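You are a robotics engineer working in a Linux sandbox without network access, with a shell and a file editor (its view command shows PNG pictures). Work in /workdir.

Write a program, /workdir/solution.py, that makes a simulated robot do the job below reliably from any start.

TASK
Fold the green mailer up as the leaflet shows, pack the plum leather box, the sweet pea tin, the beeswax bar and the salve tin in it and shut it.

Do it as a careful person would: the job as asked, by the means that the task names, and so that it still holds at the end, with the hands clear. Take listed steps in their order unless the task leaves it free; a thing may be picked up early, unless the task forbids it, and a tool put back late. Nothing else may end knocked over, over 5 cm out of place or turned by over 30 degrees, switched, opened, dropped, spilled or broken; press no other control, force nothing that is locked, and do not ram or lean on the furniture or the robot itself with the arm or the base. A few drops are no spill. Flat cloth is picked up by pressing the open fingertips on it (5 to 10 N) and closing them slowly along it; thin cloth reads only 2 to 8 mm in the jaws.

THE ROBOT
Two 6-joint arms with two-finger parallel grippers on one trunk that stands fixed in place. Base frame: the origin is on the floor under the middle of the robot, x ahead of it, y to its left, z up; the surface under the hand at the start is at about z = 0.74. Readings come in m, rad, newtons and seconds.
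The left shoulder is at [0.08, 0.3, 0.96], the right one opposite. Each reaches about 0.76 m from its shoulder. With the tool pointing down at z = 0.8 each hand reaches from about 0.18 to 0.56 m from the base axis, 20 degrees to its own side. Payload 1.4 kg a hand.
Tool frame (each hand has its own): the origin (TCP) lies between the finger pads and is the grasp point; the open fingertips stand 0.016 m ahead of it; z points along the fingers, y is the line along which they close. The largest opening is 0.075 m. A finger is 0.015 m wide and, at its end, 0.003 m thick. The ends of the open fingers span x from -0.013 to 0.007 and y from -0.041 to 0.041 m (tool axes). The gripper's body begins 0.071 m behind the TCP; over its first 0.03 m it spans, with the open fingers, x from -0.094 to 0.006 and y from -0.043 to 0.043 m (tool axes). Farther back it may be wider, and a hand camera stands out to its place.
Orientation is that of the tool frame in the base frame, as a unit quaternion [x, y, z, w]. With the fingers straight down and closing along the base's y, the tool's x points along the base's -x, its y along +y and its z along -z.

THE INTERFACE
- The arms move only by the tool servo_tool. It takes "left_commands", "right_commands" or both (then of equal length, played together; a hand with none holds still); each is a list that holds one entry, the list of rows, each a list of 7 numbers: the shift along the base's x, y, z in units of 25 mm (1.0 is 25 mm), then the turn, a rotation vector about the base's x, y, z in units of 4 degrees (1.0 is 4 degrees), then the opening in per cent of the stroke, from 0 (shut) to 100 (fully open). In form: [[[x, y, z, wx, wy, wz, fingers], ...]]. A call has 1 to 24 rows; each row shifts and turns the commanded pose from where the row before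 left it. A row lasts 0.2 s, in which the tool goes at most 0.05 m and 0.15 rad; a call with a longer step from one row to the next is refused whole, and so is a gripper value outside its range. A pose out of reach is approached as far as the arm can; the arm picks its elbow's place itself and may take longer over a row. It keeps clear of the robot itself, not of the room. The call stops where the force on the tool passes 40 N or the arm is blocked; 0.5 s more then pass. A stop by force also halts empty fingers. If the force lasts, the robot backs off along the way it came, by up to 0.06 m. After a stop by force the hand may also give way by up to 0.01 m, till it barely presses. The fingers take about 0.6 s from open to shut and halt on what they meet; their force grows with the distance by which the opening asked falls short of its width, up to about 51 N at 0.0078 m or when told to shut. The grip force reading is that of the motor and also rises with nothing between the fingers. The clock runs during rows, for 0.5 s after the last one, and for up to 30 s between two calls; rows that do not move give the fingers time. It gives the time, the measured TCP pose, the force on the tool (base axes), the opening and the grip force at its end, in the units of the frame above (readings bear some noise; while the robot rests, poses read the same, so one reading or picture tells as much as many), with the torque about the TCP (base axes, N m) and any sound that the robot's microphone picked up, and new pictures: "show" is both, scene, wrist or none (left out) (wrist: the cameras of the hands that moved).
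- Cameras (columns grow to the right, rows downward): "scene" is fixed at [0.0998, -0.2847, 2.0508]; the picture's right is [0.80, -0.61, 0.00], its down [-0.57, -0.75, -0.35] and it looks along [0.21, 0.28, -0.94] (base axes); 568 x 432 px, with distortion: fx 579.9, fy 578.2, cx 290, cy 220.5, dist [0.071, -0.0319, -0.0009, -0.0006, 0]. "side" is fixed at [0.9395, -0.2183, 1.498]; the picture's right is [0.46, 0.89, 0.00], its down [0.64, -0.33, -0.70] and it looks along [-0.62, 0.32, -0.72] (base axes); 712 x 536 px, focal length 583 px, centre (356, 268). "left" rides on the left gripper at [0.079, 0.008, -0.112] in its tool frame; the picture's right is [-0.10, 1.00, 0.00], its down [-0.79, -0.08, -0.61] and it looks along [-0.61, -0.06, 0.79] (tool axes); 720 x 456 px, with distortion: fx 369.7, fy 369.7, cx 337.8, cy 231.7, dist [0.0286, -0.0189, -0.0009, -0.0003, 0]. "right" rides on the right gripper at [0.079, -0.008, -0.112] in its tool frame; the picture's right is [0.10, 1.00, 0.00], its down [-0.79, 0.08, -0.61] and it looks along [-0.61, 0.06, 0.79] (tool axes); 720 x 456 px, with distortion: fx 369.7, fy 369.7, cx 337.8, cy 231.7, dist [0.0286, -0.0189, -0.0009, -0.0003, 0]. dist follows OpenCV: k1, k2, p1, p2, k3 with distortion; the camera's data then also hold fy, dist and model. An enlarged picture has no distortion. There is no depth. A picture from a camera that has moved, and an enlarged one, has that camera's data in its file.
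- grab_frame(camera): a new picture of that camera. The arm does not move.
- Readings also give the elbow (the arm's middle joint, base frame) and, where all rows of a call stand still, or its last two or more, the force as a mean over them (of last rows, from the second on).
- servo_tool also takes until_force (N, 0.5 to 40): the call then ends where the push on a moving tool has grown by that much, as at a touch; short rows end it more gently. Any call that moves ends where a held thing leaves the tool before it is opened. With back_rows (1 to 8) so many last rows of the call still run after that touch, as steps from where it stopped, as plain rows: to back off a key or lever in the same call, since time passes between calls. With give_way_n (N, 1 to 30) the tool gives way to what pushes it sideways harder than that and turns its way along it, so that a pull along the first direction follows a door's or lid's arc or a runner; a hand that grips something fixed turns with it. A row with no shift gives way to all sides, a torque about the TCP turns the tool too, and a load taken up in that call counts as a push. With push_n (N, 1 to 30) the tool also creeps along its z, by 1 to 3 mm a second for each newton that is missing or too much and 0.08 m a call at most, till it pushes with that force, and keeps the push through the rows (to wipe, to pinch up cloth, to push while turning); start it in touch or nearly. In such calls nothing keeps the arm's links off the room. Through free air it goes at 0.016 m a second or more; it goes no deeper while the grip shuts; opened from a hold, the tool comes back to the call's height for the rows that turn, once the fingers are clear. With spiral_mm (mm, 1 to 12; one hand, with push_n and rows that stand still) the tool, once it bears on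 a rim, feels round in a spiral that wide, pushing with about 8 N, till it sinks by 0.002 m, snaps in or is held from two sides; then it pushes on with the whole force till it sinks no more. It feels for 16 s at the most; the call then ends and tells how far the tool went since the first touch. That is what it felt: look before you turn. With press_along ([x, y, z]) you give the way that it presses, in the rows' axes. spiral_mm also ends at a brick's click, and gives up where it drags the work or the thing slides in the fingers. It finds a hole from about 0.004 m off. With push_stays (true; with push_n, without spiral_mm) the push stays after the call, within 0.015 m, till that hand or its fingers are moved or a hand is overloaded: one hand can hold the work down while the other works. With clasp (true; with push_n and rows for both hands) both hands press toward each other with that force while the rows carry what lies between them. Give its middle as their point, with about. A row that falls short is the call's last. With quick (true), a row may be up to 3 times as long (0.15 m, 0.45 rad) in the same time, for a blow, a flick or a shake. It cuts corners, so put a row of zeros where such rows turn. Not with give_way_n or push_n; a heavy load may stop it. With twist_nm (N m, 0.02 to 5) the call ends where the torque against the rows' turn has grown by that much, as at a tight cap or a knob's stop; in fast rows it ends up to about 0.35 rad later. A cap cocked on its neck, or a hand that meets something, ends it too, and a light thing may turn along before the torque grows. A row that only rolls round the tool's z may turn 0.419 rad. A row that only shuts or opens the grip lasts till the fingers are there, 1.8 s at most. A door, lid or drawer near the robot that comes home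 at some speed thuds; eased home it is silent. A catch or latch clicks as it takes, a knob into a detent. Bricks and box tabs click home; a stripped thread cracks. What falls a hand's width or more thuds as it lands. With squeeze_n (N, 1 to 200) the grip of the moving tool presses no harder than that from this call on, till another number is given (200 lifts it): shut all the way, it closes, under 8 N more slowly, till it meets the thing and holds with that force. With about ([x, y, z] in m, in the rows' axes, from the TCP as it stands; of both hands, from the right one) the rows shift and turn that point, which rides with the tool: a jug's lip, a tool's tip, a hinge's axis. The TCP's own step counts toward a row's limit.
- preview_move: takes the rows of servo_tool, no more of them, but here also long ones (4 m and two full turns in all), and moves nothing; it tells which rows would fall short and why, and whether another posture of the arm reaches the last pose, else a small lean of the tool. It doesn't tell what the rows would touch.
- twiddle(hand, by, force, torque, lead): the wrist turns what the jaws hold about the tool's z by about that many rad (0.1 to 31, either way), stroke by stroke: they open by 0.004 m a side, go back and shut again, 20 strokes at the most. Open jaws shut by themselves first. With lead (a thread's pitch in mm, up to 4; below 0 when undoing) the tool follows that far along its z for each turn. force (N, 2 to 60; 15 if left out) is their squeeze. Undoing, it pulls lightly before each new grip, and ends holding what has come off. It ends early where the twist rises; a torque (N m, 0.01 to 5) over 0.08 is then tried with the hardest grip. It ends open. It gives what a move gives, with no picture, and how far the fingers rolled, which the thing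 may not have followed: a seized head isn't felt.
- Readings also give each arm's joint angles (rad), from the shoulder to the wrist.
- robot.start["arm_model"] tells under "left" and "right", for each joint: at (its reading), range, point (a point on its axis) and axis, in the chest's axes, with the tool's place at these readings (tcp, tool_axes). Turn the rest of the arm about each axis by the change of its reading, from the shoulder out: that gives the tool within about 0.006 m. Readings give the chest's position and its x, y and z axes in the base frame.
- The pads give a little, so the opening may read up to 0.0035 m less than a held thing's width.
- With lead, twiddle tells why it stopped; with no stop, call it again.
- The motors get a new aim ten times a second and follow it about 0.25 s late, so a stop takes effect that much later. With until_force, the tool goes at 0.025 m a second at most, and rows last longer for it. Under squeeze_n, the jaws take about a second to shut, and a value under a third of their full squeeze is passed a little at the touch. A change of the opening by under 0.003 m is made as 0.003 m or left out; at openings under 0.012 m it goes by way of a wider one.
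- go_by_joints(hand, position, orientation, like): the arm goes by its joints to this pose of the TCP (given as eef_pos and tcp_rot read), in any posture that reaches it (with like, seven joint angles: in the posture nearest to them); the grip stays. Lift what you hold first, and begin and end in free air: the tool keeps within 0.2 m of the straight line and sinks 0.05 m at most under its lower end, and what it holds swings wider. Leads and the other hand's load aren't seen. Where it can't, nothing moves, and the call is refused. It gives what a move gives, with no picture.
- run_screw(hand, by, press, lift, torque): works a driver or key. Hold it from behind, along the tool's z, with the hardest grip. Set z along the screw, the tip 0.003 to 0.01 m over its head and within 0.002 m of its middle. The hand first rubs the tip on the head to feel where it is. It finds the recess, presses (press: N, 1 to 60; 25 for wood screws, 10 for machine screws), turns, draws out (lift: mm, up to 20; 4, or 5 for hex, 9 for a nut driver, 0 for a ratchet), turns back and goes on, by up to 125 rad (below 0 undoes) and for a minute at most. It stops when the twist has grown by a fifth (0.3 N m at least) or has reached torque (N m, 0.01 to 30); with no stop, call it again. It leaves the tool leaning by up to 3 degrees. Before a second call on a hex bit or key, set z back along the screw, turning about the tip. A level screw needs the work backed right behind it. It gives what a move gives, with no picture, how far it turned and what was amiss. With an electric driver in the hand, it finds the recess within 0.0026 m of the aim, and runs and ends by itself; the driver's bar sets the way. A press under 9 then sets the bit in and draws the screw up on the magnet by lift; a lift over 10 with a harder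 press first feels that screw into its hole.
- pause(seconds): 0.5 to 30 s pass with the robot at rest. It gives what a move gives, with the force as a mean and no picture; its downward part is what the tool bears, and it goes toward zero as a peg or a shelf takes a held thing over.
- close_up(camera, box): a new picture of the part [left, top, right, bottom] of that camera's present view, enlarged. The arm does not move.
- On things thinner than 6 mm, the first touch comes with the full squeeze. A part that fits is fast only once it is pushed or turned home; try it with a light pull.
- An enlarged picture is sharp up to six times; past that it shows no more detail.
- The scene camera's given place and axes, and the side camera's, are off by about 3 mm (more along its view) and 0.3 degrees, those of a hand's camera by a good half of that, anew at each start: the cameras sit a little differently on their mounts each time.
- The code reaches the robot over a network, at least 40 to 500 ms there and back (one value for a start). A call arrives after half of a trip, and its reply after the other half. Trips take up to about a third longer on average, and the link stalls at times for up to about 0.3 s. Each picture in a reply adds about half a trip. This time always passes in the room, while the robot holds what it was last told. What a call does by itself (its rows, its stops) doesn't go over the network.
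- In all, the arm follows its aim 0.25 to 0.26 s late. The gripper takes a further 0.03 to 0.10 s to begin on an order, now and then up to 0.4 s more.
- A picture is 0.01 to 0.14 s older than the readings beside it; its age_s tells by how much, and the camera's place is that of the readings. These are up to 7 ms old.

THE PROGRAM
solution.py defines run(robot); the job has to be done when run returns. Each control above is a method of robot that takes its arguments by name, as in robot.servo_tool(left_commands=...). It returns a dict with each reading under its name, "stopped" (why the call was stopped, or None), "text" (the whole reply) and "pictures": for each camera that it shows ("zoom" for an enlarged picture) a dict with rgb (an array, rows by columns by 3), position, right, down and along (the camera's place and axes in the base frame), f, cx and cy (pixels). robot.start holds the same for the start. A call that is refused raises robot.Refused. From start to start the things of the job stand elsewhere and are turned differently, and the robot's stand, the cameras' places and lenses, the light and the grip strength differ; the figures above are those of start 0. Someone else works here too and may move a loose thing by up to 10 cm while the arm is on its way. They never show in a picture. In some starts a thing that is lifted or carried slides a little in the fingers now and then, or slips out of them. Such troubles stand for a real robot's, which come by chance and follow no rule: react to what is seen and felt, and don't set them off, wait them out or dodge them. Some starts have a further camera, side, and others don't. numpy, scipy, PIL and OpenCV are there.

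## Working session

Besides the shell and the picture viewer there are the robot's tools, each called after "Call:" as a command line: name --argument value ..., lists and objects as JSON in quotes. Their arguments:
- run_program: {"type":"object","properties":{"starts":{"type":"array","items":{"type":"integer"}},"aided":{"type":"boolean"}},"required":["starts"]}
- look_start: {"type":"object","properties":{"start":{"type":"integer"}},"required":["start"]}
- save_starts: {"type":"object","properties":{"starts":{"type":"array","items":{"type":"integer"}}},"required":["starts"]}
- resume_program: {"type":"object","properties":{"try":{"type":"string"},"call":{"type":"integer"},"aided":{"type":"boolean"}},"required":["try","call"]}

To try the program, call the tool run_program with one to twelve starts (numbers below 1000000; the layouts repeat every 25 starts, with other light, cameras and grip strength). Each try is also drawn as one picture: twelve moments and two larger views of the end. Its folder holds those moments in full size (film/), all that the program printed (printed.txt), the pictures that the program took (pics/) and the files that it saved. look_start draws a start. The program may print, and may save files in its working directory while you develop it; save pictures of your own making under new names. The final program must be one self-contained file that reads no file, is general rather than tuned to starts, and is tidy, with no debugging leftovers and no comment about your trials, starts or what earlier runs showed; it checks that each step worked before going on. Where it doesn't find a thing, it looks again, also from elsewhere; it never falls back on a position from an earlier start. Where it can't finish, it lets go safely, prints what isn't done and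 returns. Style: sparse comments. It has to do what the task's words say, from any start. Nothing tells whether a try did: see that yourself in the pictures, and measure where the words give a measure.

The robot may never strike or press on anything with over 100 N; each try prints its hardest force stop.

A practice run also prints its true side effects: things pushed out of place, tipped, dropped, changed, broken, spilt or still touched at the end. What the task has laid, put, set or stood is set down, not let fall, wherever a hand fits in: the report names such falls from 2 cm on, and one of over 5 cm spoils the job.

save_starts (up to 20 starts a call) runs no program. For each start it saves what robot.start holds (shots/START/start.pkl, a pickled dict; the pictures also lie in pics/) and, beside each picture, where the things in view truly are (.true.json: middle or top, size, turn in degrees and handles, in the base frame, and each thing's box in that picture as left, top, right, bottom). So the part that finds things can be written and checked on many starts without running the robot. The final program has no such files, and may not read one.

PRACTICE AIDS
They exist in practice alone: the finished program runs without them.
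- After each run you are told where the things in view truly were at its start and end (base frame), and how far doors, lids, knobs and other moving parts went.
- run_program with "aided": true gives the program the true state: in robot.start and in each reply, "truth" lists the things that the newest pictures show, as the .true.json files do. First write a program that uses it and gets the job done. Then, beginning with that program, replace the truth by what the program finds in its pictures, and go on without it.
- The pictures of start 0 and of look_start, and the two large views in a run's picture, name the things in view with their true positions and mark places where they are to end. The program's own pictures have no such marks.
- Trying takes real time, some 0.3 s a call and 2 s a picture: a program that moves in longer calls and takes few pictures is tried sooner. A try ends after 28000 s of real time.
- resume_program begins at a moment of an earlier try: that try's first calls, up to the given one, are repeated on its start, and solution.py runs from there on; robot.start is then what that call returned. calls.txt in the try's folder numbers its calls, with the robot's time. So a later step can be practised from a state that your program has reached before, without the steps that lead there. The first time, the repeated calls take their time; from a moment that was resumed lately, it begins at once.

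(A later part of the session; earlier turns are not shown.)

```bash
cd /workdir; cat src/e_motion.py src/f_sight.py
```

```text
FLEX, BACKLASH = mm(1.3, 1.3, 1.3, 9, 14, 10), mm(2.7, 0.7, 0, 2.2, 1.8, 1.8)
FRICTION, FRICTION_RISE = mm(6.3, 9.5, 1, 9, 9, 9), mm(1.5, 1.6, 3.5, 6, 9, 6)
WRIST_LAG = np.array([0, 0, 0, 0.8, 0.8, 0.8])


def loads(hand, q, push, contact=TIP):
    """Torque on each joint from the arm's weight and from the fingertips' push."""
    T, points, axes = joint_frames(hand, q)
    masses = ((1.4, points[1:3].mean(0), 2), (1.0, points[2:4].mean(0), 3), (0.45, points[4], 4), (0.9, apply(T, (-0.03, 0, -0.09)), 6))
    weight = sum(9.81 * mass * np.cross(centre - points, axes)[:, 2] * (np.arange(6) < joints) for mass, centre, joints in masses)
    return weight - give(hand, q, push, contact) * STIFFNESS


def slack(load, way):
    """How far each link stands from where its motor reads."""
    return FLEX * load + BACKLASH * np.clip(4 * load - way * np.maximum(1 - np.abs(4 * load), 0), -1, 1)


class Aim:
    """A wanted true tool pose, with the jaws' opening and the force that the fingertips are to exert."""

    def __init__(self, T, gap=None, push=(0, 0, 0), rows=0.01):
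        self.T, self.gap, self.push, self.rows = T, gap, np.array(push, float), rows


class Arm:
    """Turns wanted poses into commands that allow for the joints' offsets, friction and softness."""

    contact = TIP

    def __init__(self, hand, reading, belief):
        self.hand, self.belief = hand, belief
        self.read(reading)
        self.restart(STROKE)

    def read(self, reading):
        self.q = np.delete(reading[self.hand + '_joint angles'], 2)
        self.gap = reading[self.hand + '_finger_gap']
        self.force = np.array(reading[self.hand + '_ft_force'])

    def restart(self, gap):
        self.way, self.trim, self.push = np.zeros(6), np.zeros(6), np.zeros(3)
        self.wanted, self.path = self.q, self.links
        self.sent, self.aim = joint_frames(self.hand, self.q)[0], Aim(self.T, gap)

    @property
    def links(self):
        return self.q + slack(loads(self.hand, self.q, self.push, self.contact), self.way)

    @property
    def T(self):
        return self.belief.tool(self.hand, self.links)

    def command(self, aim):
        """The joint angles that are wanted, and those to be asked for."""
        free = self.belief.joints(self.hand, aim.T)
        q = np.clip(free, Q_MIN + 0.02, Q_MAX - 0.02)
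        if np.any(q != free):
            aim = Aim(self.belief.tool(self.hand, q), aim.gap, aim.push)
        moved, load = q - self.path, loads(self.hand, q, aim.push, self.contact)
        self.way = np.clip(self.way + moved / 0.002, -1, 1)
        self.trim = self.trim * np.exp(-np.abs(moved) / 0.03)
        self.path, self.wanted, self.aim, self.push = q, q - slack(load, self.way), aim, aim.push
        return q, self.wanted + self.way * (FRICTION + FRICTION_RISE * np.abs(load)) + self.trim + give(self.hand, q, aim.push, self.contact)

    def correct(self):
        """Lean on each joint that has stuck short of its place."""
        miss = self.wanted - self.q
        off = np.abs(miss) > np.array([1.5, 1.5, 1.5, 3, 3, 8]) / 1000
        turned = off & (np.sign(miss) != self.way)
        self.trim = np.where(turned, 0, self.trim + off * np.clip(miss, -0.012, 0.012))
        self.way = np.where(off, np.sign(miss), self.way)

    def follow(self, aims):
        """The poses to ask for, with a lead for the wrist, which lags behind the other joints."""
        first = self.path
        path, asked = (np.array(part) for part in zip(*map(self.command, aims)))
        path = np.vstack([first, path, path[-1]])
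        asked += WRIST_LAG * (path[2:] - path[:-2]) / 2
        return joint_frames(self.hand, np.clip(asked, Q_MIN + 0.01, Q_MAX - 0.01))[0]

    def rows_to(self, T, gap, n):
        rows, self.sent = [row(self.sent, T, gap, n)] * n, T
        return rows


def row(A, B, gap, parts=1):
    shift, turn = (B[:3, 3] - A[:3, 3]) / 0.025, deg(rotvec(B[:3, :3] @ A[:3, :3].T)) / 4
    return [float(v) for v in (*shift / parts, *turn / parts, np.clip(100 * gap / STROKE, 0, 100))]


def spread(last, path, step, turn):
    """One aim a row along a list of aims, at an even pace."""
    aims = [last]
    for aim in path:
        aims.append(Aim(aim.T, aims[-1].gap if aim.gap is None else aim.gap, aim.push, aim.rows))
    lengths = [max(d / step, a / turn, np.linalg.norm(A.push - B.push) / 8, B.rows)
               for A, B in zip(aims, aims[1:]) for d, a in [distance(A.T, B.T)]]
    marks = np.r_[0, np.cumsum(lengths)]

    def at(share):
        k = min(np.searchsorted(marks, share * marks[-1] - 1e-9), len(lengths))
        A, B, t = aims[k - 1], aims[k], (share * marks[-1] - marks[k - 1]) / lengths[k - 1]
        return Aim(between(A.T, B.T, t), A.gap + t * (B.gap - A.gap), A.push + t * (B.push - A.push))

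    return marks[-1], at


class Rig:
    def __init__(self, robot):
        self.robot, self.belief, self.clicks = robot, Belief(), 0
        self.arms = {hand: Arm(hand, robot.start, self.belief) for hand in HANDS}

    def call(self, control, **arguments):
        reply = getattr(self.robot, control)(**arguments)
        self.clicks += ''.join(re.findall('heard:.*', reply['text'])).count('click')
        if 'left_joint angles' in reply:
            for arm in self.arms.values():
                arm.read(reply)
        return reply

    def move(self, paths, step=0.025, turn=0.11, rest=0, carrying=False, **options):
        """Take the hands together along their lists of aims."""
        saved = {hand: dict(vars(arm)) for hand, arm in self.arms.items()}
        paths = {hand: spread(self.arms[hand].aim, path, step, turn) for hand, path in paths.items()}
        count = int(np.ceil(max(length for length, _ in paths.values())))
        aims = {hand: [at(min(k / count, 1)) for k in range(1, count + rest + 2)] for hand, (_, at) in paths.items()}
        asked = {hand: self.arms[hand].follow(aims[hand]) for hand in paths}
        rows, sent, gaps = self.cut_up(asked, {hand: [aim.gap for aim in aims[hand]] for hand in paths})
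        if not self.allowed(sent, saved):
            for hand, arm in self.arms.items():
                vars(arm).update(saved[hand])
            raise TooNear('the arms would come too near each other')
        done = 0
        while done < len(sent['left']):
            reply = self.call('servo_tool', **{hand + '_commands': [r[done:done + 24]] for hand, r in rows.items()}, **options)
            if not carrying and 'left the tool' in (reply['stopped'] or ''):
                done = min(done + int(re.search(r'\d+', reply['stopped'])[0]), len(sent['left']) - 1)
                for hand in paths:
                    self.arms[hand].sent = joint_frames(hand, self.arms[hand].q)[0]
                rows, sent, gaps = self.cut_up({hand: sent[hand][done:] for hand in paths}, {hand: gaps[hand][done:] for hand in paths})
                done = 0
            elif reply['stopped'] or 'out of reach' in reply['text']:
                for hand in paths:
                    self.realign(hand)
                raise Stopped(f"a hand was held up ({reply['stopped'] or 'out of reach'})")
            else:
                done += 24

    def cut_up(self, asked, gaps):
        """Rows that are short enough, with the poses and openings that they lead to."""
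        rows, sent, openings = {hand: [] for hand in asked}, {hand: [] for hand in HANDS}, {hand: [] for hand in asked}
        for k in range(max(map(len, asked.values()))):
            n = int(np.ceil(max(max(d / 0.049, a / 0.148, 1) for hand in asked for d, a in [distance(self.arms[hand].sent, asked[hand][k])])))
            for hand in asked:
                rows[hand] += self.arms[hand].rows_to(asked[hand][k], gaps[hand][k], n)
                openings[hand] += [gaps[hand][k]] * n
            for hand, arm in self.arms.items():
                sent[hand] += [arm.sent] * n
        return rows, {hand: np.array(poses) for hand, poses in sent.items()}, openings

    def allowed(self, sent, saved):
        """Where the way is tight, ask the robot whether it would follow it."""
        balls = {hand: body(hand, solve_joints(hand, poses), self.arms[hand].aim.gap, COARSE) for hand, poses in sent.items()}
        room = apart(*balls.values())
        for X, radii in balls.values():
            room = np.minimum(room, stand_room(X, radii))
        tight = [k for k in np.argsort(room)[:8] if room[k] < 0.022]
        if not tight:
            return True
        rows = {}
        for hand, poses in sent.items():
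            picked = [saved[hand]['sent'], *poses[sorted({*tight, *range(0, max(tight), len(poses) // 15 + 1)})]]
            rows[hand + '_commands'] = [[row(A, B, self.arms[hand].aim.gap) for A, B in zip(picked, picked[1:])]]
        return 'fall short' not in self.call('preview_move', **rows)['text']

    def realign(self, hand):
        """Make the place where a hand has stopped its commanded one."""
        arm = self.arms[hand]
        T = joint_frames(hand, arm.q)[0]
        with suppress(self.robot.Refused):
            self.call('go_by_joints', hand=hand, position=T[:3, 3].tolist(), orientation=Rot.from_matrix(T[:3, :3]).as_quat().tolist())
        arm.restart(arm.aim.gap)
        arm.sent = T

    def settle(self, hands, within=0.002, tries=2):
        for _ in range(tries):
            late = [hand for hand in hands if distance(self.arms[hand].T, self.arms[hand].aim.T)[0] > within]
            if not late:
                return
            for hand in late:
                self.arms[hand].correct()
            self.move({hand: [self.arms[hand].aim] for hand in late})


class Sight(Rig):
    """Keeps the belief up to date from pictures."""

    def __init__(self, robot):
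        super().__init__(robot)
        self.things, self.packed, self.cargo, self.fixed, self.tables, self.dropped = {}, {}, {}, {}, {}, set()
        self.home, self.edge, self.bounds, self.tries = None, None, mm(245, 275, 440, 355), Counter()

    def view(self, camera, picture):
        view = View(camera, picture, self.arms.get(camera))
        self.belief.aim(view)
        balls = [body(hand, arm.links + self.belief[hand + ' joints'], arm.gap, FINE) for hand, arm in self.arms.items()]
        view.hide([(apply(self.belief.trunk, X[0]), radii) for X, radii in balls], list(self.things.values()))
        view.balance(self.tables.get(camera, TABLE_COLOUR))
        self.tables[camera] = view.table
        return view

    def grab(self, camera):
        return self.view(camera, self.call('grab_frame', camera=camera)['pictures'][camera])

    def zoom(self, camera, points):
        """An enlarged view of these points by a fixed camera."""
        whole = self.fixed[camera]
        uv, size = whole.project(points), np.array(whole.shape[::-1])
        half = np.clip((np.ptp(uv, axis=0) / size).max() + 0.06, 0.17, 1) * size / 2
        middle = np.clip((uv.min(0) + uv.max(0)) / 2, half, size - half)
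        box = [int(v) for v in (*(middle - half), *(middle + half))]
        return self.view(camera, self.call('close_up', camera=camera, box=box)['pictures']['zoom'])

    def outline(self):
        return np.concatenate([apply(T, PANELS[name].spots[::6]) for name, T in self.belief.poses().items()])

    def look(self, cameras=None, folds=()):
        """Refit the mailer to new pictures, after a search over the angles of the folds named; returns the pictures and how many edges fit."""
        views = [self.grab(camera) if camera in HANDS else self.zoom(camera, self.outline())
                 for camera in cameras or (*self.fixed, *HANDS)]
        tally = self.belief.refit(views, folds)
        for name, T in self.packed.items():
            self.things[name] = self.belief.M @ T, ITEMS[name].half
        return views, sum(tally.values())

    def glance(self, hand):
        """Look from one hand, or with all cameras if that doesn't show the mailer as expected."""
        saved = self.belief.x.copy(), self.belief.P.copy()
        if poor(self.look([hand])[1]):
            self.belief.x, self.belief.P = saved
            self.look()

    def review(self, fold=None, *loose):
        """Look at what a stroke has done to this fold and may have done to others."""
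        self.belief.loosen('place', (0.002, 0.002, 0.015))
        for name in loose:
            self.belief.loosen(name, rad(4))
        self.look(folds=[fold] if fold else [])

    def zooms(self, middle, span):
        return (self.zoom(camera, middle + CORNERS * (*np.broadcast_to(span, 2), 0.01)) for camera in self.fixed)

    def sighting(self, name, view, around, span):
        """The likeness and the pose of what looks most like an item, away from the others."""
        taken = [box for other, box in self.things.items() if other != name]
        return max((ITEMS[name].locate(view, around, span, flipped, taken) for flipped in {False, name in self.dropped}), key=lambda found: found[0])

    def record(self, name, T):
        """Note where an item is; it counts as packed if it lies in the box and leaves room for the wings and the tuck."""
        self.things[name] = T, ITEMS[name].half
        self.packed.pop(name, None)
        x, y, _ = apply(inv(self.belief.M) @ T, ITEMS[name].rim).T
        if self.belief.locked and x.min() > -0.062 and x.max() < 0.07 and np.abs(y).max() < 0.097:
            self.packed[name] = inv(self.belief.M) @ T

    def spot(self, name, views, around, span, least):
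        """Note an item's place from the first of these views that shows it."""
        for view in views:
            score, T = self.sighting(name, view, around, span)
            log('   spot', name, view.camera, round(float(score), 2), self.item_error(name, T))
            if score > least:
                self.record(name, T)
                return True
        return False
```

```bash
cd /workdir; sed -n 1,330p src/g_work.py
```

```text
def facing(z, x):
    z = unit(z)
    x = unit(x - z * (z @ x))
    return np.c_[x, np.cross(z, x), z]


def by_tip(R, point, tip=TIP):
    return pose(R, point - R @ tip)


def upright(most):
    return ORIENTATIONS[-ORIENTATIONS[:, 2, 2] > np.cos(rad(most))]


def crease(fold, angle, rest):
    """About the torque that holds a crease at this angle."""
    return PANELS[fold].length * (0.75 + angle / 400) * min((angle - rest) / (12 + 0.8 * max(rest, 0)), 1)


def rest_after(angle):
    return 0.58 * (angle - 12)


DIRECTIONS = np.array([unit(d) for d in product((-1, -0.4, 0, 0.4, 1), repeat=3) if max(map(abs, d)) == 1])
HOLD, CLAMP, BRIDGE, SQUEEZE, SPAN = 20, 14, 22, 28, 0.07
ROUTES = ((0.02, 12), (0.008, 150), (0.002, 150))
# Rolling a side: angles of its two top creases, the fingertip's place on the inner wall, tilt, push, drag, the outer finger's place.
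ROLL = ((23, 9, 36, 11, 2, 0.5, 200), (30, 9, 26, 11, 3, 1, 200), (55, 9, 24, 11, 3.6, 0.5, 200), (80, 10, 24, 12, 4.3, 0.5, 200),
        (95, 18, 24, 12, 4.6, 1, 132), (93, 42, 29, 9, 4.3, 2, 126), (92, 62, 38, 4, 3.5, 2, 118), (90, 77, 46, 0, 3, 2, 115),
        (90, 84, 49, 0, 1, 1, 114))
SIDES = {hand: [f'{hand} {name}' for name in ('outer', 'top', 'inner')] for hand in HANDS}
HOLDING = np.array([rot(EZ, rad(turn)) @ DOWN @ rot(EY, rad(lean)) for turn in range(0, 360, 30) for lean in (-12, 0, 12, 24)])
PARKED = {hand: Aim(pose(facing(-EZ, np.array([-0.5, s, 0])), (0.31, 0.3 * s, 0.93)), 0.04) for hand, s in SIDE.items()}


class Plan:
    """A stroke of one hand from a free entry on, with the pose in which the other hand holds the mailer down."""

    def __init__(self, cost, hand, entry, path, hold=None):
        self.cost, self.hand, self.entry, self.path, self.hold = cost, hand, entry, path, hold


class Key:
    """A moment of a stroke across a crease. The fingertip's place and its push are given outward and up."""

    def __init__(self, state, tip, tilt, gap, push):
        self.state, self.tip, self.tilt, self.gap, self.push = state, np.array(tip), tilt, gap, push


def dearer(plan, by):
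    if plan:
        plan.cost += by
    return plan


def cheapest(plans, good=10):
    """The first plan that is good enough, else the best, else None."""
    found = []
    for plan in filter(None, plans):
        found.append(plan)
        if plan.cost < good:
            break
    return min(found, key=lambda plan: plan.cost, default=None)


def best_plan(plans, what, good=10):
    plan = cheapest(plans, good)
    if not plan:
        raise NoPlan(f'no hand can get at the {what}')
    return plan


class Hands(Sight):
    """Travel through free space, and holding the mailer.

    The holding hand either presses it down, or has a grip: on an 'ear', the 'front', both 'ears', a 'side' or the 'back'."""

    holding, grip, way_out = None, None, None

    def fences(self):
        """Boxes round the leaflet and the neighbouring workplace; an item that lies there shows that they end sooner."""
        for T, _ in self.things.values():
            x, y, _ = T[:3, 3] - self.home
            if x > 0.3 and abs(y) > 0.12:
                self.bounds[int(y > 0)] = min(self.bounds[int(y > 0)], abs(y) - 0.06)
            self.bounds[2] = max(self.bounds[2], 0.075 - y)
            self.bounds[3] = max(self.bounds[3], (0.055 - y) * (x > 0.16))
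        right, left, far, near = self.bounds
        leaflet = pose(rot(EY, rad(27)), self.home + 0.335 * EX) @ pose(p=(0.1, (left - right) / 2, 0.1))
        neighbours = [(pose(p=self.home + (x + 0.4, -0.2 - y, 0)), np.array([0.4, 0.2, height]))
                      for x, y, height in ((-0.3, far, 0.15), (0.19, near, 0.045), (0.28, near, 0.11))]
        return [(leaflet, np.array([0.1, (left + right) / 2, 0.26])), *neighbours]

    def space(self, changes=None, without=()):
        panels = {name: T for name, T in self.belief.poses(changes).items() if name not in without}
        return Space(self.belief, panels, self.fences() + [box for name, box in self.things.items() if name not in without], self.cargo)

    def grips(self, hand):
        return self.holding == hand and self.grip is not None

    def hold(self, hand, way_out, grip=None):
        self.let_go()
        self.holding, self.way_out, self.grip = hand, way_out, grip

    def room(self, hand, changes=None, without=(), alone=False):
        """The space of a working hand, beside the other one where that grips a wall or is to be parked."""
        other, space = OTHER[hand], self.space(changes, without)
        aim = self.arms[other].aim if self.grips(other) else PARKED[other] if alone else None
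        return space.beside(other, aim.T, aim.gap, aim.push) if aim else space

    def way(self, hand, start, goal, space):
        """Aims along a clear way. The jaws change their opening on the way, or else travel with the smaller one."""
        wide, small = (choice((start, goal), key=lambda aim: aim.gap) for choice in (max, min))
        choices = [{start.gap, goal.gap}]
        if wide.gap > small.gap and all(space.cost(hand, wide.T[None], gap)[0] < 30 for gap in steps(small.gap, wide.gap, 0.01)[:-1]):
            choices.append({small.gap})
        for ask, gaps in product(ROUTES, choices):
            poses = route(hand, start.T, goal.T, gaps, space, *ask)
            if poses:
                near = sum(space.cost(hand, np.array(poses), max(gaps), extra) > 30 for extra in (0.022, 0.04, 0.06))
                pace = 0.45 + 0.3 * np.max([np.pad(near, 2)[k:k + len(poses)] for k in (1, 2, 3)], 0)
                first, last = (gap if gap in gaps else small.gap for gap in (start.gap, goal.gap))
                way = [Aim(T, last if k > len(poses) // 3 else first, rows=pace[k]) for k, T in enumerate(poses)]
                return [Aim(start.T, first, rows=3)] * int(first != start.gap) + way + [Aim(goal.T, goal.gap, rows=0.01 if last == goal.gap else 3)]

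    def ways(self, goals):
        """Clear ways for the hands, taken in the order given, or None."""
        now, ways, alone = {hand: arm.aim for hand, arm in self.arms.items()}, {}, self.space()
        for hand, goal in goals.items():
            other = now[OTHER[hand]]
            space = alone.beside(OTHER[hand], other.T, other.gap, other.push)
            if space.cost(hand, goal.T[None], goal.gap)[0] > alone.cost(hand, goal.T[None], goal.gap)[0] + TIGHT:
                return None
            ways[hand], now[hand] = self.way(hand, now[hand], goal, space), goal
            if not ways[hand]:
                return None
        return ways

    def together(self, ways):
        balls = []
        for hand, way in ways.items():
            at = spread(self.arms[hand].aim, way, 0.045, 0.135)[1]
            balls.append(body(hand, self.belief.joints(hand, np.array([at(t).T for t in np.arange(1, 20) / 20])), STROKE, COARSE))
        return apart(*balls).min() > ARM_MARGIN

    def arrange(self, goals, last=False):
        """Bring the hands to these aims through free space."""
        goals = {hand: goal for hand, goal in goals.items()
                 if max(*distance(self.arms[hand].aim.T, goal.T), abs(self.arms[hand].aim.gap - goal.gap)) > 1e-4}
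        if not goals:
            return
        if self.holding in goals:
            self.let_go()
        ways = self.ways(goals) or len(goals) > 1 and self.ways(dict(reversed(goals.items())))
        if not ways:
            if last:
                raise Failure('there is no clear way for the hands')
            self.arrange({hand: Aim(PARKED[hand].T, 0) if hand in self.cargo else PARKED[hand]
                          for hand in HANDS if hand in goals or not self.grips(hand)}, True)
            return self.arrange(goals, True)
        for batch in [ways] if len(ways) > 1 and self.together(ways) else [dict([way]) for way in ways.items()]:
            self.move(batch, 0.045, 0.135, carrying=bool(self.cargo))

    def alone(self, hand, goal):
        """Bring a hand to this aim, and the other out of its way unless it has a grip."""
        other = OTHER[hand]
        self.arrange({hand: goal} if self.grips(other) else {other: PARKED[other], hand: goal})

    def way_off(self, hand, T, gap, space):
        """The nearest free pose to which a hand gets straight from where it touches."""
        lengths = np.arange(0.007, 0.08, 0.007)
        poses = pose(p=DIRECTIONS[:, None] * lengths[:, None]) @ T
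        pierced = space.pierced(hand, np.concatenate([[[T]] * len(poses), poses], 1), gap)
        best = np.argsort(space.cost(hand, poses[:, 1], gap, 0.009) + 1e4 * pierced[:, 3])[:36]
        poses = poses[best]
        cost = space.cost(hand, poses.reshape(-1, 4, 4), gap, 0.009).reshape(poses.shape[:2]) + 1e4 * pierced[best]
        tips = space.room((poses[..., :3, :] @ (*TIP, 1)).reshape(-1, 3), 0.018).reshape(cost.shape)
        cost += 0.2 * (1000 * np.maximum(0.018 - tips, 0)) ** 2
        total = np.cumsum(cost, 1) / 4 + 6 * cost + 400 * lengths + 3 * (poses[:, -1:, :3, 3] - T[:3, 3]) @ T[:3, 2] / lengths[-1]
        return poses[:, 2:].reshape(-1, 4, 4)[total[:, 2:].argmin()]

    def holder(self, hand, names, spaces, points, pushes):
        """The best pose in which an open hand holds the mailer down against these pushes, its lack of room and its drawbacks."""
        M, poses = self.belief.M, self.belief.poses()
        grid = np.array([(x, y, CARD) for x in np.arange(-0.05, 0.26, 0.025) for y in np.arange(-0.224, 0.23, 0.032)])
        T = M @ by_tip(HOLDING[None], grid[:, None]).reshape(-1, 4, 4)
        if self.holding == hand:
            T = np.r_[T, [self.arms[hand].aim.T]]
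        for jaw in (1, -1):
            tips = T[:, :3] @ (0, jaw * SPAN / 2, TIP[2], 1)
            T = T[np.min([PANELS[name].beyond(apply(inv(poses[name]), tips)[:, :2]) for name in names], 0) < -0.009]
        twist = np.abs(np.cross(T[:, None, :3, 3] - points, pushes)[..., 2]).max(1)
        wish = (twist / 0.12) ** 2 + (deg(np.arccos(-T[:, 2, 2])) / 8) ** 2 + 4 * np.any(T != self.arms[hand].aim.T, (1, 2))
        strokes = np.stack([pose(p=0.03 * EZ) @ T] + [T] * len(spaces), 1)
        best, worst = choose(hand, strokes, [Station(spaces[0], SPAN)] + [Station(space, SPAN, -HOLD * EZ) for space in spaces], wish)
        return T[best], worst, wish[best]

    def held(self, cost, hand, entry, path, states, supports=('floor',)):
        """The plan for a stroke through these states with a hold by the other hand, or None."""
        if self.grips(OTHER[hand]):
            return Plan(cost, hand, entry, path)
        spaces = [self.space(state).beside(hand, aim.T, aim.gap, aim.push) for state, aim in zip(states, path)]
        points, pushes = np.array([apply(aim.T, TIP) for aim in path]), np.array([aim.push for aim in path])
        hold, tight, drawback = self.holder(OTHER[hand], supports, spaces, points, pushes)
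        log('   plan', hand, round(cost), round(tight), round(drawback, 1), (apply(inv(self.belief.M), hold[:3, 3]) * 1000).round())
        return Plan(cost + tight + drawback, hand, entry, path, hold) if tight < TIGHT else None

    def begin(self, plan):
        """Go to the plan's entry, hold the mailer down, look from close by and move the plan to where the mailer is seen."""
        other, before = OTHER[plan.hand], self.belief.M
        if plan.hold is None:
            self.alone(plan.hand, plan.entry)
        elif self.holding == other and np.all(plan.hold == self.arms[other].aim.T):
            self.arrange({plan.hand: plan.entry})
        else:
            self.arrange({plan.hand: plan.entry, other: Aim(shifted(plan.hold, 0.03 * EZ), SPAN)})
        if plan.hold is not None and self.holding != other:
            self.arrange({other: Aim(shifted(plan.hold, 0.03 * EZ), SPAN)})
            self.move({other: [Aim(shifted(plan.hold, 0.009 * EZ))]}, 0.012)
            self.touch({other: [Aim(plan.hold), Aim(plan.hold, SPAN, -2 * EZ, 3), Aim(plan.hold, SPAN, -HOLD * EZ)]})
            self.hold(other, 0.03 * EZ)
        self.glance(plan.hand)
        shift, turn = distance(self.belief.M, before)
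        if shift > 0.012 or turn > rad(5):
            raise Failure('the mailer has moved')
        change = self.belief.M @ inv(before)
        return [Aim(change @ aim.T, aim.gap, change[:3, :3] @ aim.push) for aim in plan.path]

    def touch(self, paths):
        """A slow move into contact; a force stop at the first touch is no harm."""
        try:
            self.move(paths, 0.003)
        except Stopped:
            self.move(paths, 0.002)

    def let_go(self):
        hand = self.holding
        if hand:
            T, self.holding, self.grip = self.arms[hand].aim.T, None, None
            if self.arms[hand].aim.gap < 0.005:
                self.move({hand: [Aim(T, push=-EZ / 2)]})
                self.arms[hand].contact = TIP
                self.move({hand: [Aim(T, min(self.arms[hand].gap + 0.024, STROKE))]}, squeeze_n=200)
                self.move({hand: [Aim(shifted(T, self.way_out))]}, 0.018)
            else:
                self.move({hand: [Aim(T, push=-2 * EZ), Aim(shifted(T, 0.005 * EZ), rows=1.5), Aim(shifted(T, self.way_out))]}, 0.02)
            self.arms[hand].contact = TIP

    def slide(self, goal):
        """Drag the mailer to this pose by the wall that is gripped, if the hand can."""
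        hand, M = self.holding, self.belief.M
        places = [between(M, goal, share) for share in steps(0, 1, 0.25)]
        path = np.array([place @ inv(M) @ self.arms[hand].aim.T for place in places])
        costs = [self.room(hand, {'floor': place}, PANELS, True).cost(hand, T[None], 0.01, push=-CLAMP * EZ)[0] for place, T in zip(places, path)]
        log('   slide', hand, np.round(costs))
        if max(costs) < costs[0] + TIGHT:
            self.arrange({OTHER[hand]: PARKED[OTHER[hand]]})
            self.move({hand: [Aim(T, 0, -1.5 * EZ) for T in path]}, 0.012, 0.06)
            self.move({hand: [Aim(path[-1], 0, -CLAMP * EZ, 3)]})
            self.way_out = goal[:3, :3] @ M[:3, :3].T @ self.way_out
            self.belief.put(goal, 0.006)
            self.look()

    def creased(self, fold, angle):
        self.belief.set(fold, max(self.belief[fold][0], rad(rest_after(angle))), rad(4 + angle / 25))


class Work(Hands):
    """The strokes that fold the card."""

    def edge_keys(self, fold, name, spot, way, finger, angles, force, depth, tilt, gap, bend=()):
        """Keys that push a panel's edge up; force, depth, tilt and gap are tables over the angle."""
        keys, start, sunk = [], angles[0], None
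        for angle in angles:
            state = {fold: angle, **{other: max(self.belief.angles[other], min(0.8 * (angle - start), most)) for other, most in zip(bend, (24, 11))}}
            edge = apply(panel_poses(np.eye(4), {**self.belief.angles, **state})[name], spot)
            u, z, sunk = edge @ way, edge[2], min(edge[2], 0.015) if sunk is None else sunk
            push, deep, lean, wide = (np.interp(angle, *table) for table in (force, depth, tilt, gap))
            need = crease(fold, angle, start)
            lift = max((need - push * z) / max(u - PANELS[fold].point @ way, 0.01), -0.3 * push)
            deep, lean = max(deep / 1000, sunk), rad(lean)
            u += (finger < 0) * (0.003 + 0.107 * deep) - deep * np.sin(lean)
            keys.append(Key(state, (u, max(z - deep * np.cos(lean), 0)), deg(lean), wide / 1000, (-push, lift)))
        return keys

    def plan_across(self, hand, way, finger, keys, places, leans, touched, supports=('floor',), signs=(1, -1)):
        """The best stroke through the keys by the outer (1) or the inner (-1) finger.

        Places along the crease and pairs of first and last sideways leans come with what each costs."""
        M, first = self.belief.M, keys[0]
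        out, along = M[:3, :3] @ way, M[:3, :3] @ np.cross(EZ, way)
        keys = [Key(first.state, first.tip + offset, first.tilt, first.gap, (0, 0)) for offset in ((0.011, 0.035), (0.011, 0))] + keys
        shares = np.clip((np.array([max(key.state.values()) + sum(key.state.values()) for key in keys]) - 50) / 90, 0, 1)
        strokes, wish = [], []
        for (place, dislike), sign, (start, end, strain) in product(places, signs, leans):
            strokes.append([])
            wish.append(dislike + strain)
            for key, share in zip(keys, shares):
                lean = start + share * (end - start)
                R = rot(along, rad(key.tilt)) @ rot(out, rad(lean)) @ facing(-EZ, sign * along)
                tip = TIP + (0.006 * np.clip(-sign * lean / 4, -1, 1) * (1 - share), finger * sign * key.gap / 2, 0)
                strokes[-1].append(by_tip(R, M[:3, 3] + key.tip[0] * out + place * along + key.tip[1] * EZ, tip))
        pushes = [key.push[0] * out + key.push[1] * EZ for key in keys]
        stations = [Station(self.room(hand, key.state, touched * (k > 1)), key.gap, push) for k, (key, push) in enumerate(zip(keys, pushes))]
        best, worst = choose(hand, np.array(strokes), stations, wish)
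        log('   across', hand, round(worst), round(wish[best], 1), str(list(product(places, signs, leans))[best]).replace('np.float64', ''))
        if worst < TIGHT:
            entry, *path = (Aim(T, key.gap, push) for T, key, push in zip(strokes[best], keys, pushes))
            return self.held(worst + wish[best], hand, entry, path, [key.state for key in keys[1:]], supports)

    def meet(self, plan):
        """Set a finger against the edge; returns the rest of the stroke, moved to where the edge was felt."""
        hand, (beside, edge, *arc) = plan.hand, self.begin(plan)
        out = unit(beside.T[:3, 3] - edge.T[:3, 3])
        down = -2 * EZ * (apply(beside.T, TIP)[2] < TABLE_Z + 0.006)
        self.move({hand: [Aim(shifted(beside.T, 0.008 * EZ))]}, 0.012)
        self.settle([hand], 0.004)
        self.touch({hand: [Aim(beside.T, push=down)]})
        if not down.any():
            return [edge, *arc]
        self.move({hand: [Aim(edge.T, push=0.75 * down), Aim(edge.T, push=edge.push + down / 2)]}, 0.005)
        miss = self.arms[hand].T[:3, 3] - edge.T[:3, 3]
        log('   miss', (miss @ self.belief.M[:3, :3] * 1000).round(1))
        if abs(miss @ out) < 0.011:
            return [Aim(shifted(aim.T, miss), aim.gap, aim.push) for aim in arc]

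    def leave(self, hand, out):
        T = self.arms[hand].aim.T
```

```bash
cd /workdir; sed -n 330,620p src/g_work.py
```

```text
        T = self.arms[hand].aim.T
        self.move({hand: [Aim(shifted(T, d * out + h * EZ)) for d, h in ((0.003, 0), (0.014, 0.012), (0.014, 0.03))]}, 0.015)

    def plan_pry(self, hand, wall):
        ear, way = f'{hand} {wall} ear', SIDE[hand] * EY
        keys = self.edge_keys(ear, ear, 0.1666 * way, way, 1, steps(0, 44, 9), ((0, 44), (5, 4.4)), ([0], [0]), ([0], [5]), ([0], [50]))
        places = [(SIDE[hand] * PANELS[wall].axis[1] * x, 0) for x in mm(88, 96, 104)]
        return self.plan_across(hand, way, 1, keys, places, [(a, a, (a / 3) ** 2) for a in range(-12, 13, 4)], [ear], ('floor', wall))

    def pry(self, plan):
        """Lift a flat panel by the friction of a finger pad against its edge."""
        arc = self.meet(plan)
        if arc:
            self.move({plan.hand: arc}, 0.009)
            self.report()
        self.leave(plan.hand, SIDE[plan.hand] * self.belief.M[:3, 1])

    def plan_grip(self, hand):
        """A grip on the front wall, from its present slant to upright."""
        M, s, now = self.belief.M, SIDE[hand], self.belief.angles['front']
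        axis, angles = (PANELS['front'].point, EY), steps(max(now, min(now + 25, 62)), 87, 12)
        strokes, wish = [], []
        for y, lean in product((45, 60, 75), (8, 16, 24)):
            upright = by_tip(rot(EX, -s * rad(lean)) @ facing(-EZ, s * EY), mm(-66.5, s * y, 41))
            arc = [hinge(*axis, rad(a - 90)) @ upright for a in angles]
            first = by_tip(arc[0][:3, :3], apply(hinge(*axis, rad(now - 90)) @ upright, TIP))
            strokes.append(M @ [shifted(first, -0.05 * first[:3, 2]), first, *arc])
            wish.append(((y - 60) / 10) ** 2 + ((lean - 16) / 5) ** 2)
        stations = [Station(self.room(hand, None, without, True), 0.04) for without in ([], ['front'])]
        stations += [Station(self.space({'front': a}, ['front']), 0, -CLAMP * EZ * (a > 86)) for a in angles]
        best, worst = choose(hand, np.array(strokes), stations, wish)
        log('   grip', hand, round(worst), best)
        if worst < TIGHT:
            entry, first, *arc = strokes[best]
            return Plan(worst, hand, Aim(entry, 0.04), [Aim(first, 0.04)] + [Aim(T, 0, -3 * EZ) for T in arc])

    def grip_front(self, plan):
        """Grip the front wall and stand it upright; this hand then holds the mailer."""
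        hand, (first, shut, *arc) = plan.hand, self.begin(plan)
        self.move({hand: [Aim(shifted(first.T, -0.03 * first.T[:3, 2]))]}, 0.012)
        self.settle([hand], 0.004)
        self.move({hand: [first]}, 0.012)
        self.move({hand: [Aim(first.T, 0.018), Aim(shut.T, 0, -EZ, 3)]}, rest=2, squeeze_n=40)
        self.let_go()
        self.arrange({OTHER[hand]: PARKED[OTHER[hand]]}, True)
        self.move({hand: arc + [Aim(arc[-1].T, 0, -CLAMP * EZ)]}, 0.008, 0.06)
        self.hold(hand, -0.045 * arc[-1].T[:3, 2], 'front')
        self.belief.set('front', rad(87), rad(3))

    def plan_bridge(self, hand):
        """The open fingers' slanted edges laid across both ears of one side, which holds the front and the back upright."""
        s, ear, now = SIDE[hand], f'{hand} back ear', self.belief.angles['back']
        angles, ears, gap = steps(now, 92, 10), [ear, f'{hand} front ear'], 0.067
        frames = [self.belief.poses({'back': a})[ear] for a in angles]
        options, strokes = list(product((36, 40, 45, 50), (-0.01, 0, 0.012), (-10, 0, 10))), []
        for lean, along, turn in options:
            R = self.belief.M[:3, :3] @ rot(EZ, rad(turn)) @ rot(EX, -s * rad(lean)) @ facing(-EZ, -s * EY)
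            bar = SLANT + along * unit((-88, 0, -73)) + EY * np.sign(R[:, 1] @ self.belief.M[:3, 0]) * (gap / 2 + 0.0025)
            path = [by_tip(R, apply(frame, mm(129.5, s * 134, 1.4)), bar) for frame in frames]
            strokes.append([shifted(path[0], 0.03 * EZ), *path])
        pushes = [-crease('back', a, now - 3) / 0.029 * frame[:3, 0] for a, frame in zip(angles, frames)]
        stations = [Station(self.room(hand), gap)] + [Station(self.room(hand, {'back': a}, ears), gap, push) for a, push in zip(angles, pushes)]
        stations[-1].push = -BRIDGE * EZ
        best, worst = choose(hand, np.array(strokes), stations, [((lean - 41) / 4) ** 2 + (along / 0.008) ** 2 + (turn / 4) ** 2 for lean, along, turn in options])
        log('   bridge', hand, round(worst), options[best])
        if worst < TIGHT:
            entry, *path = strokes[best]
            return Plan(worst, hand, Aim(entry, gap), [Aim(T, gap, push) for T, push in zip(path, pushes)])

    def bridge(self, plan):
        hand, path = plan.hand, self.begin(plan)
        self.arms[hand].contact = SLANT
        self.move({hand: [Aim(shifted(path[0].T, 0.008 * EZ))]}, 0.012)
        self.settle([hand], 0.004)
        self.move({hand: path + [Aim(path[-1].T, push=-BRIDGE * EZ, rows=3)]}, 0.006)
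        self.report()
        self.hold(hand, 0.03 * EZ, 'ears')
        self.draw_walls()

    def draw_walls(self):
        """Close the jaws that bridge the ears a little, which draws the front and the back inward."""
        aim = self.arms[self.holding].aim
        self.move({self.holding: [Aim(aim.T, aim.gap - 0.007, aim.push, 3)]})
        for wall in ('front', 'back'):
            self.belief.set(wall, rad(90), rad(2))
        self.review()

    def plan_flap(self, hand, force, tilt):
        outer, top, inner = SIDES[hand]
        way = SIDE[hand] * EY
        keys = self.edge_keys(outer, inner, 0.2483 * way, way, 1, (0, 4, 9, 16, 24, 33, 44, 56), ((10, 35, 60), (force, 2.8, 1.5)),
                              ((24, 56), (0, 12)), ([0], [tilt]), ([0], [60]), (top, inner))
        leans = [(-SIDE[hand] * a, -SIDE[hand] * b, (a / 3) ** 2 + ((b - a) / 12) ** 2) for a in range(-4, 13, 4) for b in range(-8, 33, 8)]
        return self.plan_across(hand, way, 1, keys, [(x, 0) for x in mm(-16, -8, 0, 8, 16)], leans, SIDES[hand])

    def plan_side(self, hand):
        outer, top, inner = SIDES[hand]
        way = SIDE[hand] * EY
        keys = self.edge_keys(outer, inner, 0.2483 * way, way, -1, steps(self.belief.angles[outer], 80, 12), ((35, 60), (2.2, 1.4)),
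                              ([0], [24]), ([0], [11]), ((35, 70), (52, 70)), (top, inner))
        for first, second, radius, tilt, force, drag, outside in ROLL:
            state = {outer: 90, top: first, inner: second}
            frame = panel_poses(np.eye(4), state)[inner]
            tip = apply(frame, (0.1831 + radius / 1000) * way)
            u, push = tip @ way + 0.003 * (first < 70), force * frame[:3, 2] + drag * frame[:3, :3] @ way
            keys.append(Key(state, (u, tip[2]), tilt, min(outside / 1000 - u, 0.07), (min(push @ way, 0), push[2])))
        places = [(-SIDE[hand] * x, ((x - 0.012) / 0.008) ** 2) for x in mm(4, 12, 20)]
        leans = [(-SIDE[hand] * a, -SIDE[hand] * b, ((b - a) / 12) ** 2 + ((b - 42) / 3) ** 2) for a in range(0, 33, 8) for b in (39, 42, 45)]
        return self.plan_across(hand, way, -1, keys, places, leans, [outer, top, inner, f'{hand} front ear', f'{hand} back ear'], signs=[SIDE[hand]])

    def roll_side(self, plan):
        """Pry a side up, roll its inner wall over and squeeze it home; this hand then grips the side."""
        hand, arc = plan.hand, self.meet(plan)
        out = SIDE[hand] * self.belief.M[:3, 1]
        if not arc:
            return self.leave(hand, out)
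        self.move({hand: arc[:-4]}, 0.012)
        self.report()
        self.move({hand: arc[-4:]}, 0.007)
        self.report()
        self.seat(hand)

    def pinch(self, hand, squeeze):
        """Shut the jaws on a side wall; returns the pose into which the wall has drawn them."""
        arm, across = self.arms[hand], self.belief.M[:3, 1]
        self.move({hand: [Aim(arm.aim.T, 0)]}, rest=2, squeeze_n=squeeze)
        return shifted(arm.aim.T, across * ((arm.T - arm.aim.T)[:3, 3] @ across))

    def seat(self, hand):
        """Pinch a rolled side shut and press its tabs home with the palm; this hand then grips the side."""
        arm, clicks = self.arms[hand], self.clicks
        for name, angle in zip(SIDES[hand], (90, 90, 80)):
            self.belief.set(name, rad(angle), rad(4))
        T = arm.aim.T
        try:
            for force in (14, 26, 30, 30):
                T = self.pinch(hand, 50) if force > 14 else T
                self.report()
                low, arm.contact = shifted(T, (TABLE_Z + 0.075 - apply(T, PALM)[2]) * EZ), PALM
                self.bear(hand, [Aim(T, 0, rows=2), Aim(low, 0, -10 * EZ, 4)], force, squeeze_n=6)
                self.report()
                if self.clicks >= clicks + 2:
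                    break
                self.move({hand: [Aim(low, 0, -2 * EZ), Aim(T, 0, rows=2)]})
        finally:
            if self.clicks == clicks:
                arm.contact = TIP
                self.move({hand: [Aim(T, 0.04, rows=3), Aim(shifted(T, 0.03 * EZ)), Aim(shifted(T, 0.1 * EZ), SPAN)]}, 0.015, squeeze_n=200)
                for name in SIDES[hand]:
                    self.belief.set(name, rad(rest_after(90)), rad(10))
            else:
                self.belief.lock(SIDES[hand])
        if self.clicks > clicks:
            self.move({hand: [Aim(low, 0, -CLAMP * EZ, 3)]}, squeeze_n=30)
            self.hold(hand, 0.075 * EZ, 'side')

    def bear(self, hand, path, force, **options):
        """Follow a path and press down at its end, with as much of this force as the other arm leaves room for."""
        while True:
            try:
                return self.move({hand: path + [Aim(path[-1].T, push=-force * EZ, rows=0.25 * force - 2)]}, 0.004, rest=2, **options)
            except TooNear:
                force -= 4
                if force < 12:
                    raise

    def plan_astride(self, hand):
        """The open jaws lowered over a folded side wall."""
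        options = list(product((42, 34, 50, 26, 58), (-12, -24, 0, -36)))
        poses = self.belief.M @ np.array([by_tip(rot(EY, -rad(lean)) @ DOWN, mm(x, SIDE[hand] * 104.5, 42)) for lean, x in options])
        strokes = np.stack([pose(p=0.05 * EZ) @ poses, poses, poses], 1)
        stations = [Station(self.room(hand), 0.036), Station(self.room(hand, None, SIDES[hand]), 0.036),
                    Station(self.space(None, SIDES[hand] + [f'{hand} wing']), 0.01, -CLAMP * EZ)]
        best, worst = choose(hand, strokes, stations, [abs(lean - 41) / 5 + abs(x + 14) / 10 for lean, x in options])
        log('   astride', hand, round(worst), options[best])
        if worst < TIGHT:
            return Plan(worst, hand, Aim(strokes[best, 0], 0.036), [Aim(poses[best], 0.036)])

    def grip_side(self, hand):
        """Hold the box by a side wall."""
        if not (self.holding == hand and self.grip == 'side'):
            self.let_go()
            aim, = self.begin(best_plan([self.plan_astride(hand)], 'side wall'))
            self.move({hand: [Aim(shifted(aim.T, 0.04 * EZ), rows=2), aim]}, 0.012)
            T = self.pinch(hand, 35)
            self.hold(hand, 0.05 * EZ, 'side')
            if self.arms[hand].gap < 0.004:
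                self.let_go()
                raise Failure('the grip missed the side wall')
            self.move({hand: [Aim(T, 0, -CLAMP * EZ, 3)]})

    def plan_hoist(self, hand, wall, states):
        """A grip on both edges of a raised ear that takes its wall through these states."""
        s, frames = SIDE[hand], np.array([self.belief.poses(state)[wall] for state in states])
        options = list(product((1, -1), range(-8, 49, 8)))
        grips = [by_tip(rot(EX, -s * rad(lean)) @ facing(-EZ, x * EY), mm(-100 * PANELS[wall].axis[1], s * (133 - lean / 6), 3.3 + 0.1 * abs(lean)))
                 for x, lean in options]
        strokes = np.array([[frames[0] @ shifted(T, 0.04 * EZ), *(frames @ T), frames[-1] @ T @ pose(p=-0.025 * EZ)] for T in grips])
        stations = [Station(self.room(hand, alone=True), STROKE)]
        stations += [Station(self.room(hand, state, [f'{hand} {wall} ear'], True), 0.064) for state in states + states[-1:]]
        best, worst = choose(hand, strokes, stations, [(lean / 12) ** 2 for _, lean in options])
        log('   hoist', hand, wall, round(max(state[wall] for state in states)), round(worst), options[best])
        if worst < TIGHT:
            entry, *path, _ = strokes[best]
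            plan = Plan(worst, hand, Aim(entry, STROKE), [Aim(T, STROKE, -1.3 * EZ) for T in path])
            plan.states = states
            return plan

    def hoist(self, plan):
        hand, (grip, *arc) = plan.hand, self.begin(plan)
        up = unit((plan.entry.T - plan.path[0].T)[:3, 3])
        self.move({hand: [Aim(shifted(grip.T, 0.022 * up))]}, 0.012)
        self.settle([hand], 0.003)
        self.move({hand: [Aim(shifted(grip.T, 0.007 * up))]}, 0.008)
        self.touch({hand: [Aim(grip.T, push=-EZ)]})
        self.move({hand: [Aim(grip.T, 0, -EZ)]}, rest=2, squeeze_n=SQUEEZE)
        self.hold(hand, -0.04 * grip.T[:3, 2], 'ear')
        if self.arms[hand].gap < 0.05:
            raise Failure('the grip missed the ear')
        self.move({hand: [Aim(B.T, 0, B.push, 0.01 + 3 * np.allclose(A.T, B.T)) for A, B in zip((grip, *arc), arc)]}, 0.01, 0.08)
        self.way_out = -0.04 * arc[-1].T[:3, 2]
        self.report()

    def behind(self, hand, names, spot, frame):
        """Puts the shut fingers, however they are turned, against the panels' outer face with their tips at the spot."""
        centres, radii, jaws = FINE[hand]
        near = np.flatnonzero((jaws != 0) & (centres[:, 2] > -0.03))
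        centres, radii = centres[near] - TIP, radii[near]

        def place(R):
            X = centres @ R.transpose(0, 2, 1) @ frame[:3, :3]
            flat = (X[..., :2] + spot[:2]).reshape(-1, 2)
            over = np.min([PANELS[name].beyond(flat) for name in names], 0).reshape(X.shape[:2]) < 0.003
            sink = np.where(over, X[..., 2] + radii, 0).max(1)
            points = apply(frame, spot) - sink[:, None] * frame[:3, 2]
            return by_tip(R, points), (sink / 0.003) ** 2 + 8 * (1 + R[:, 2, 2]) ** 2 + 4 * (1 - R[:, :, 2] @ frame[:3, 2])

        return place

    def under_wing(self, hand, T, gap, space):
        """A free pose from which the fingertips pass well under the wing's edge."""
        s, frame = SIDE[hand], self.belief.poses()[f'{hand} wing']
        options = list(product((195, 210, 225), (170, 178), (-12, -15), (0, 6, 12, 18)))
        poses = np.array([by_tip(rot(frame[:3, 0], s * rad(dip)) @ T[:3, :3], apply(frame, mm(x, s * y, z))) for x, y, z, dip in options])
        return poses[np.argmin(space.cost(hand, poses, gap, 0.004) + [dip / 3 + x / 10 + y / 4 + z for x, y, z, dip in options])]

    def plan_push(self, hand, names, spots, states, supports=('floor',), press=0, way_in=None):
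        frames = [self.belief.poses(state)[names[0]] for state in states]
        spots, stations, other = np.broadcast_to(spots, (len(states), 3)), [], OTHER[hand]
        for k, (state, frame, spot) in enumerate(zip(states, frames, spots)):
            fold, angle = next(iter(state.items()))
            lever = np.linalg.norm(np.cross(spot - PANELS[fold].point, PANELS[fold].axis))
            push = crease(fold, angle, states[0][fold]) / lever * frame[:3, 2] - press * (k == len(states) - 1) * EZ
            stations.append(Station(self.room(hand, state), 0, push, self.behind(hand, names, spot, frame)))
        path, worst = steer(hand, stations)
        for again in (True, False):
            if worst > TIGHT:
                log('   steer', hand, worst)
                return None
            aims = [Aim(T, 0, station.push) for T, station in zip(path, stations)]
            plan = self.held(worst, hand, None, aims, states, supports)
            if plan:
                space = self.room(hand) if plan.hold is None else self.space().beside(other, plan.hold, SPAN, -HOLD * EZ)
                plan.entry, plan.states = Aim((way_in or self.way_off)(hand, path[0], 0, space), 0), states
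                return plan
            if again:
                points, pushes = np.array([T[:3, 3] for T in path]), np.array([station.push for station in stations])
                guess = [station.space.beside(hand, by_tip(facing(f[:3, 2] * 0.3 - EZ - 0.7 * SIDE[hand] * EY, -EX), p), 0)
                         for station, f, p in zip(stations, frames, points)]
                hold = self.holder(other, supports, guess, points, pushes)[0]
                for station in stations:
                    station.space = station.space.beside(other, hold, SPAN, -HOLD * EZ)
                path, worst = steer(hand, stations)

    def push(self, plan):
        """Fold through the plan's states with shut fingertips."""
        hand, path = plan.hand, self.begin(plan)
        self.move({hand: path[:1]}, 0.008)
        self.move({hand: path[1:]}, 0.014)
        self.report()
        fold, angle = next(iter(plan.states[-1].items()))
        self.creased(fold, angle)
        rests, other = self.belief.angles, self.arms[OTHER[hand]].aim
        back = [aim.T for aim, state in zip(path, plan.states) if state[fold] > rests[fold] - 25]
        off = self.way_off(hand, back[0], 0, self.space().beside(OTHER[hand], other.T, other.gap, other.push))
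        self.move({hand: [Aim(T) for T in back[::-1] + [off]]}, 0.025)
```

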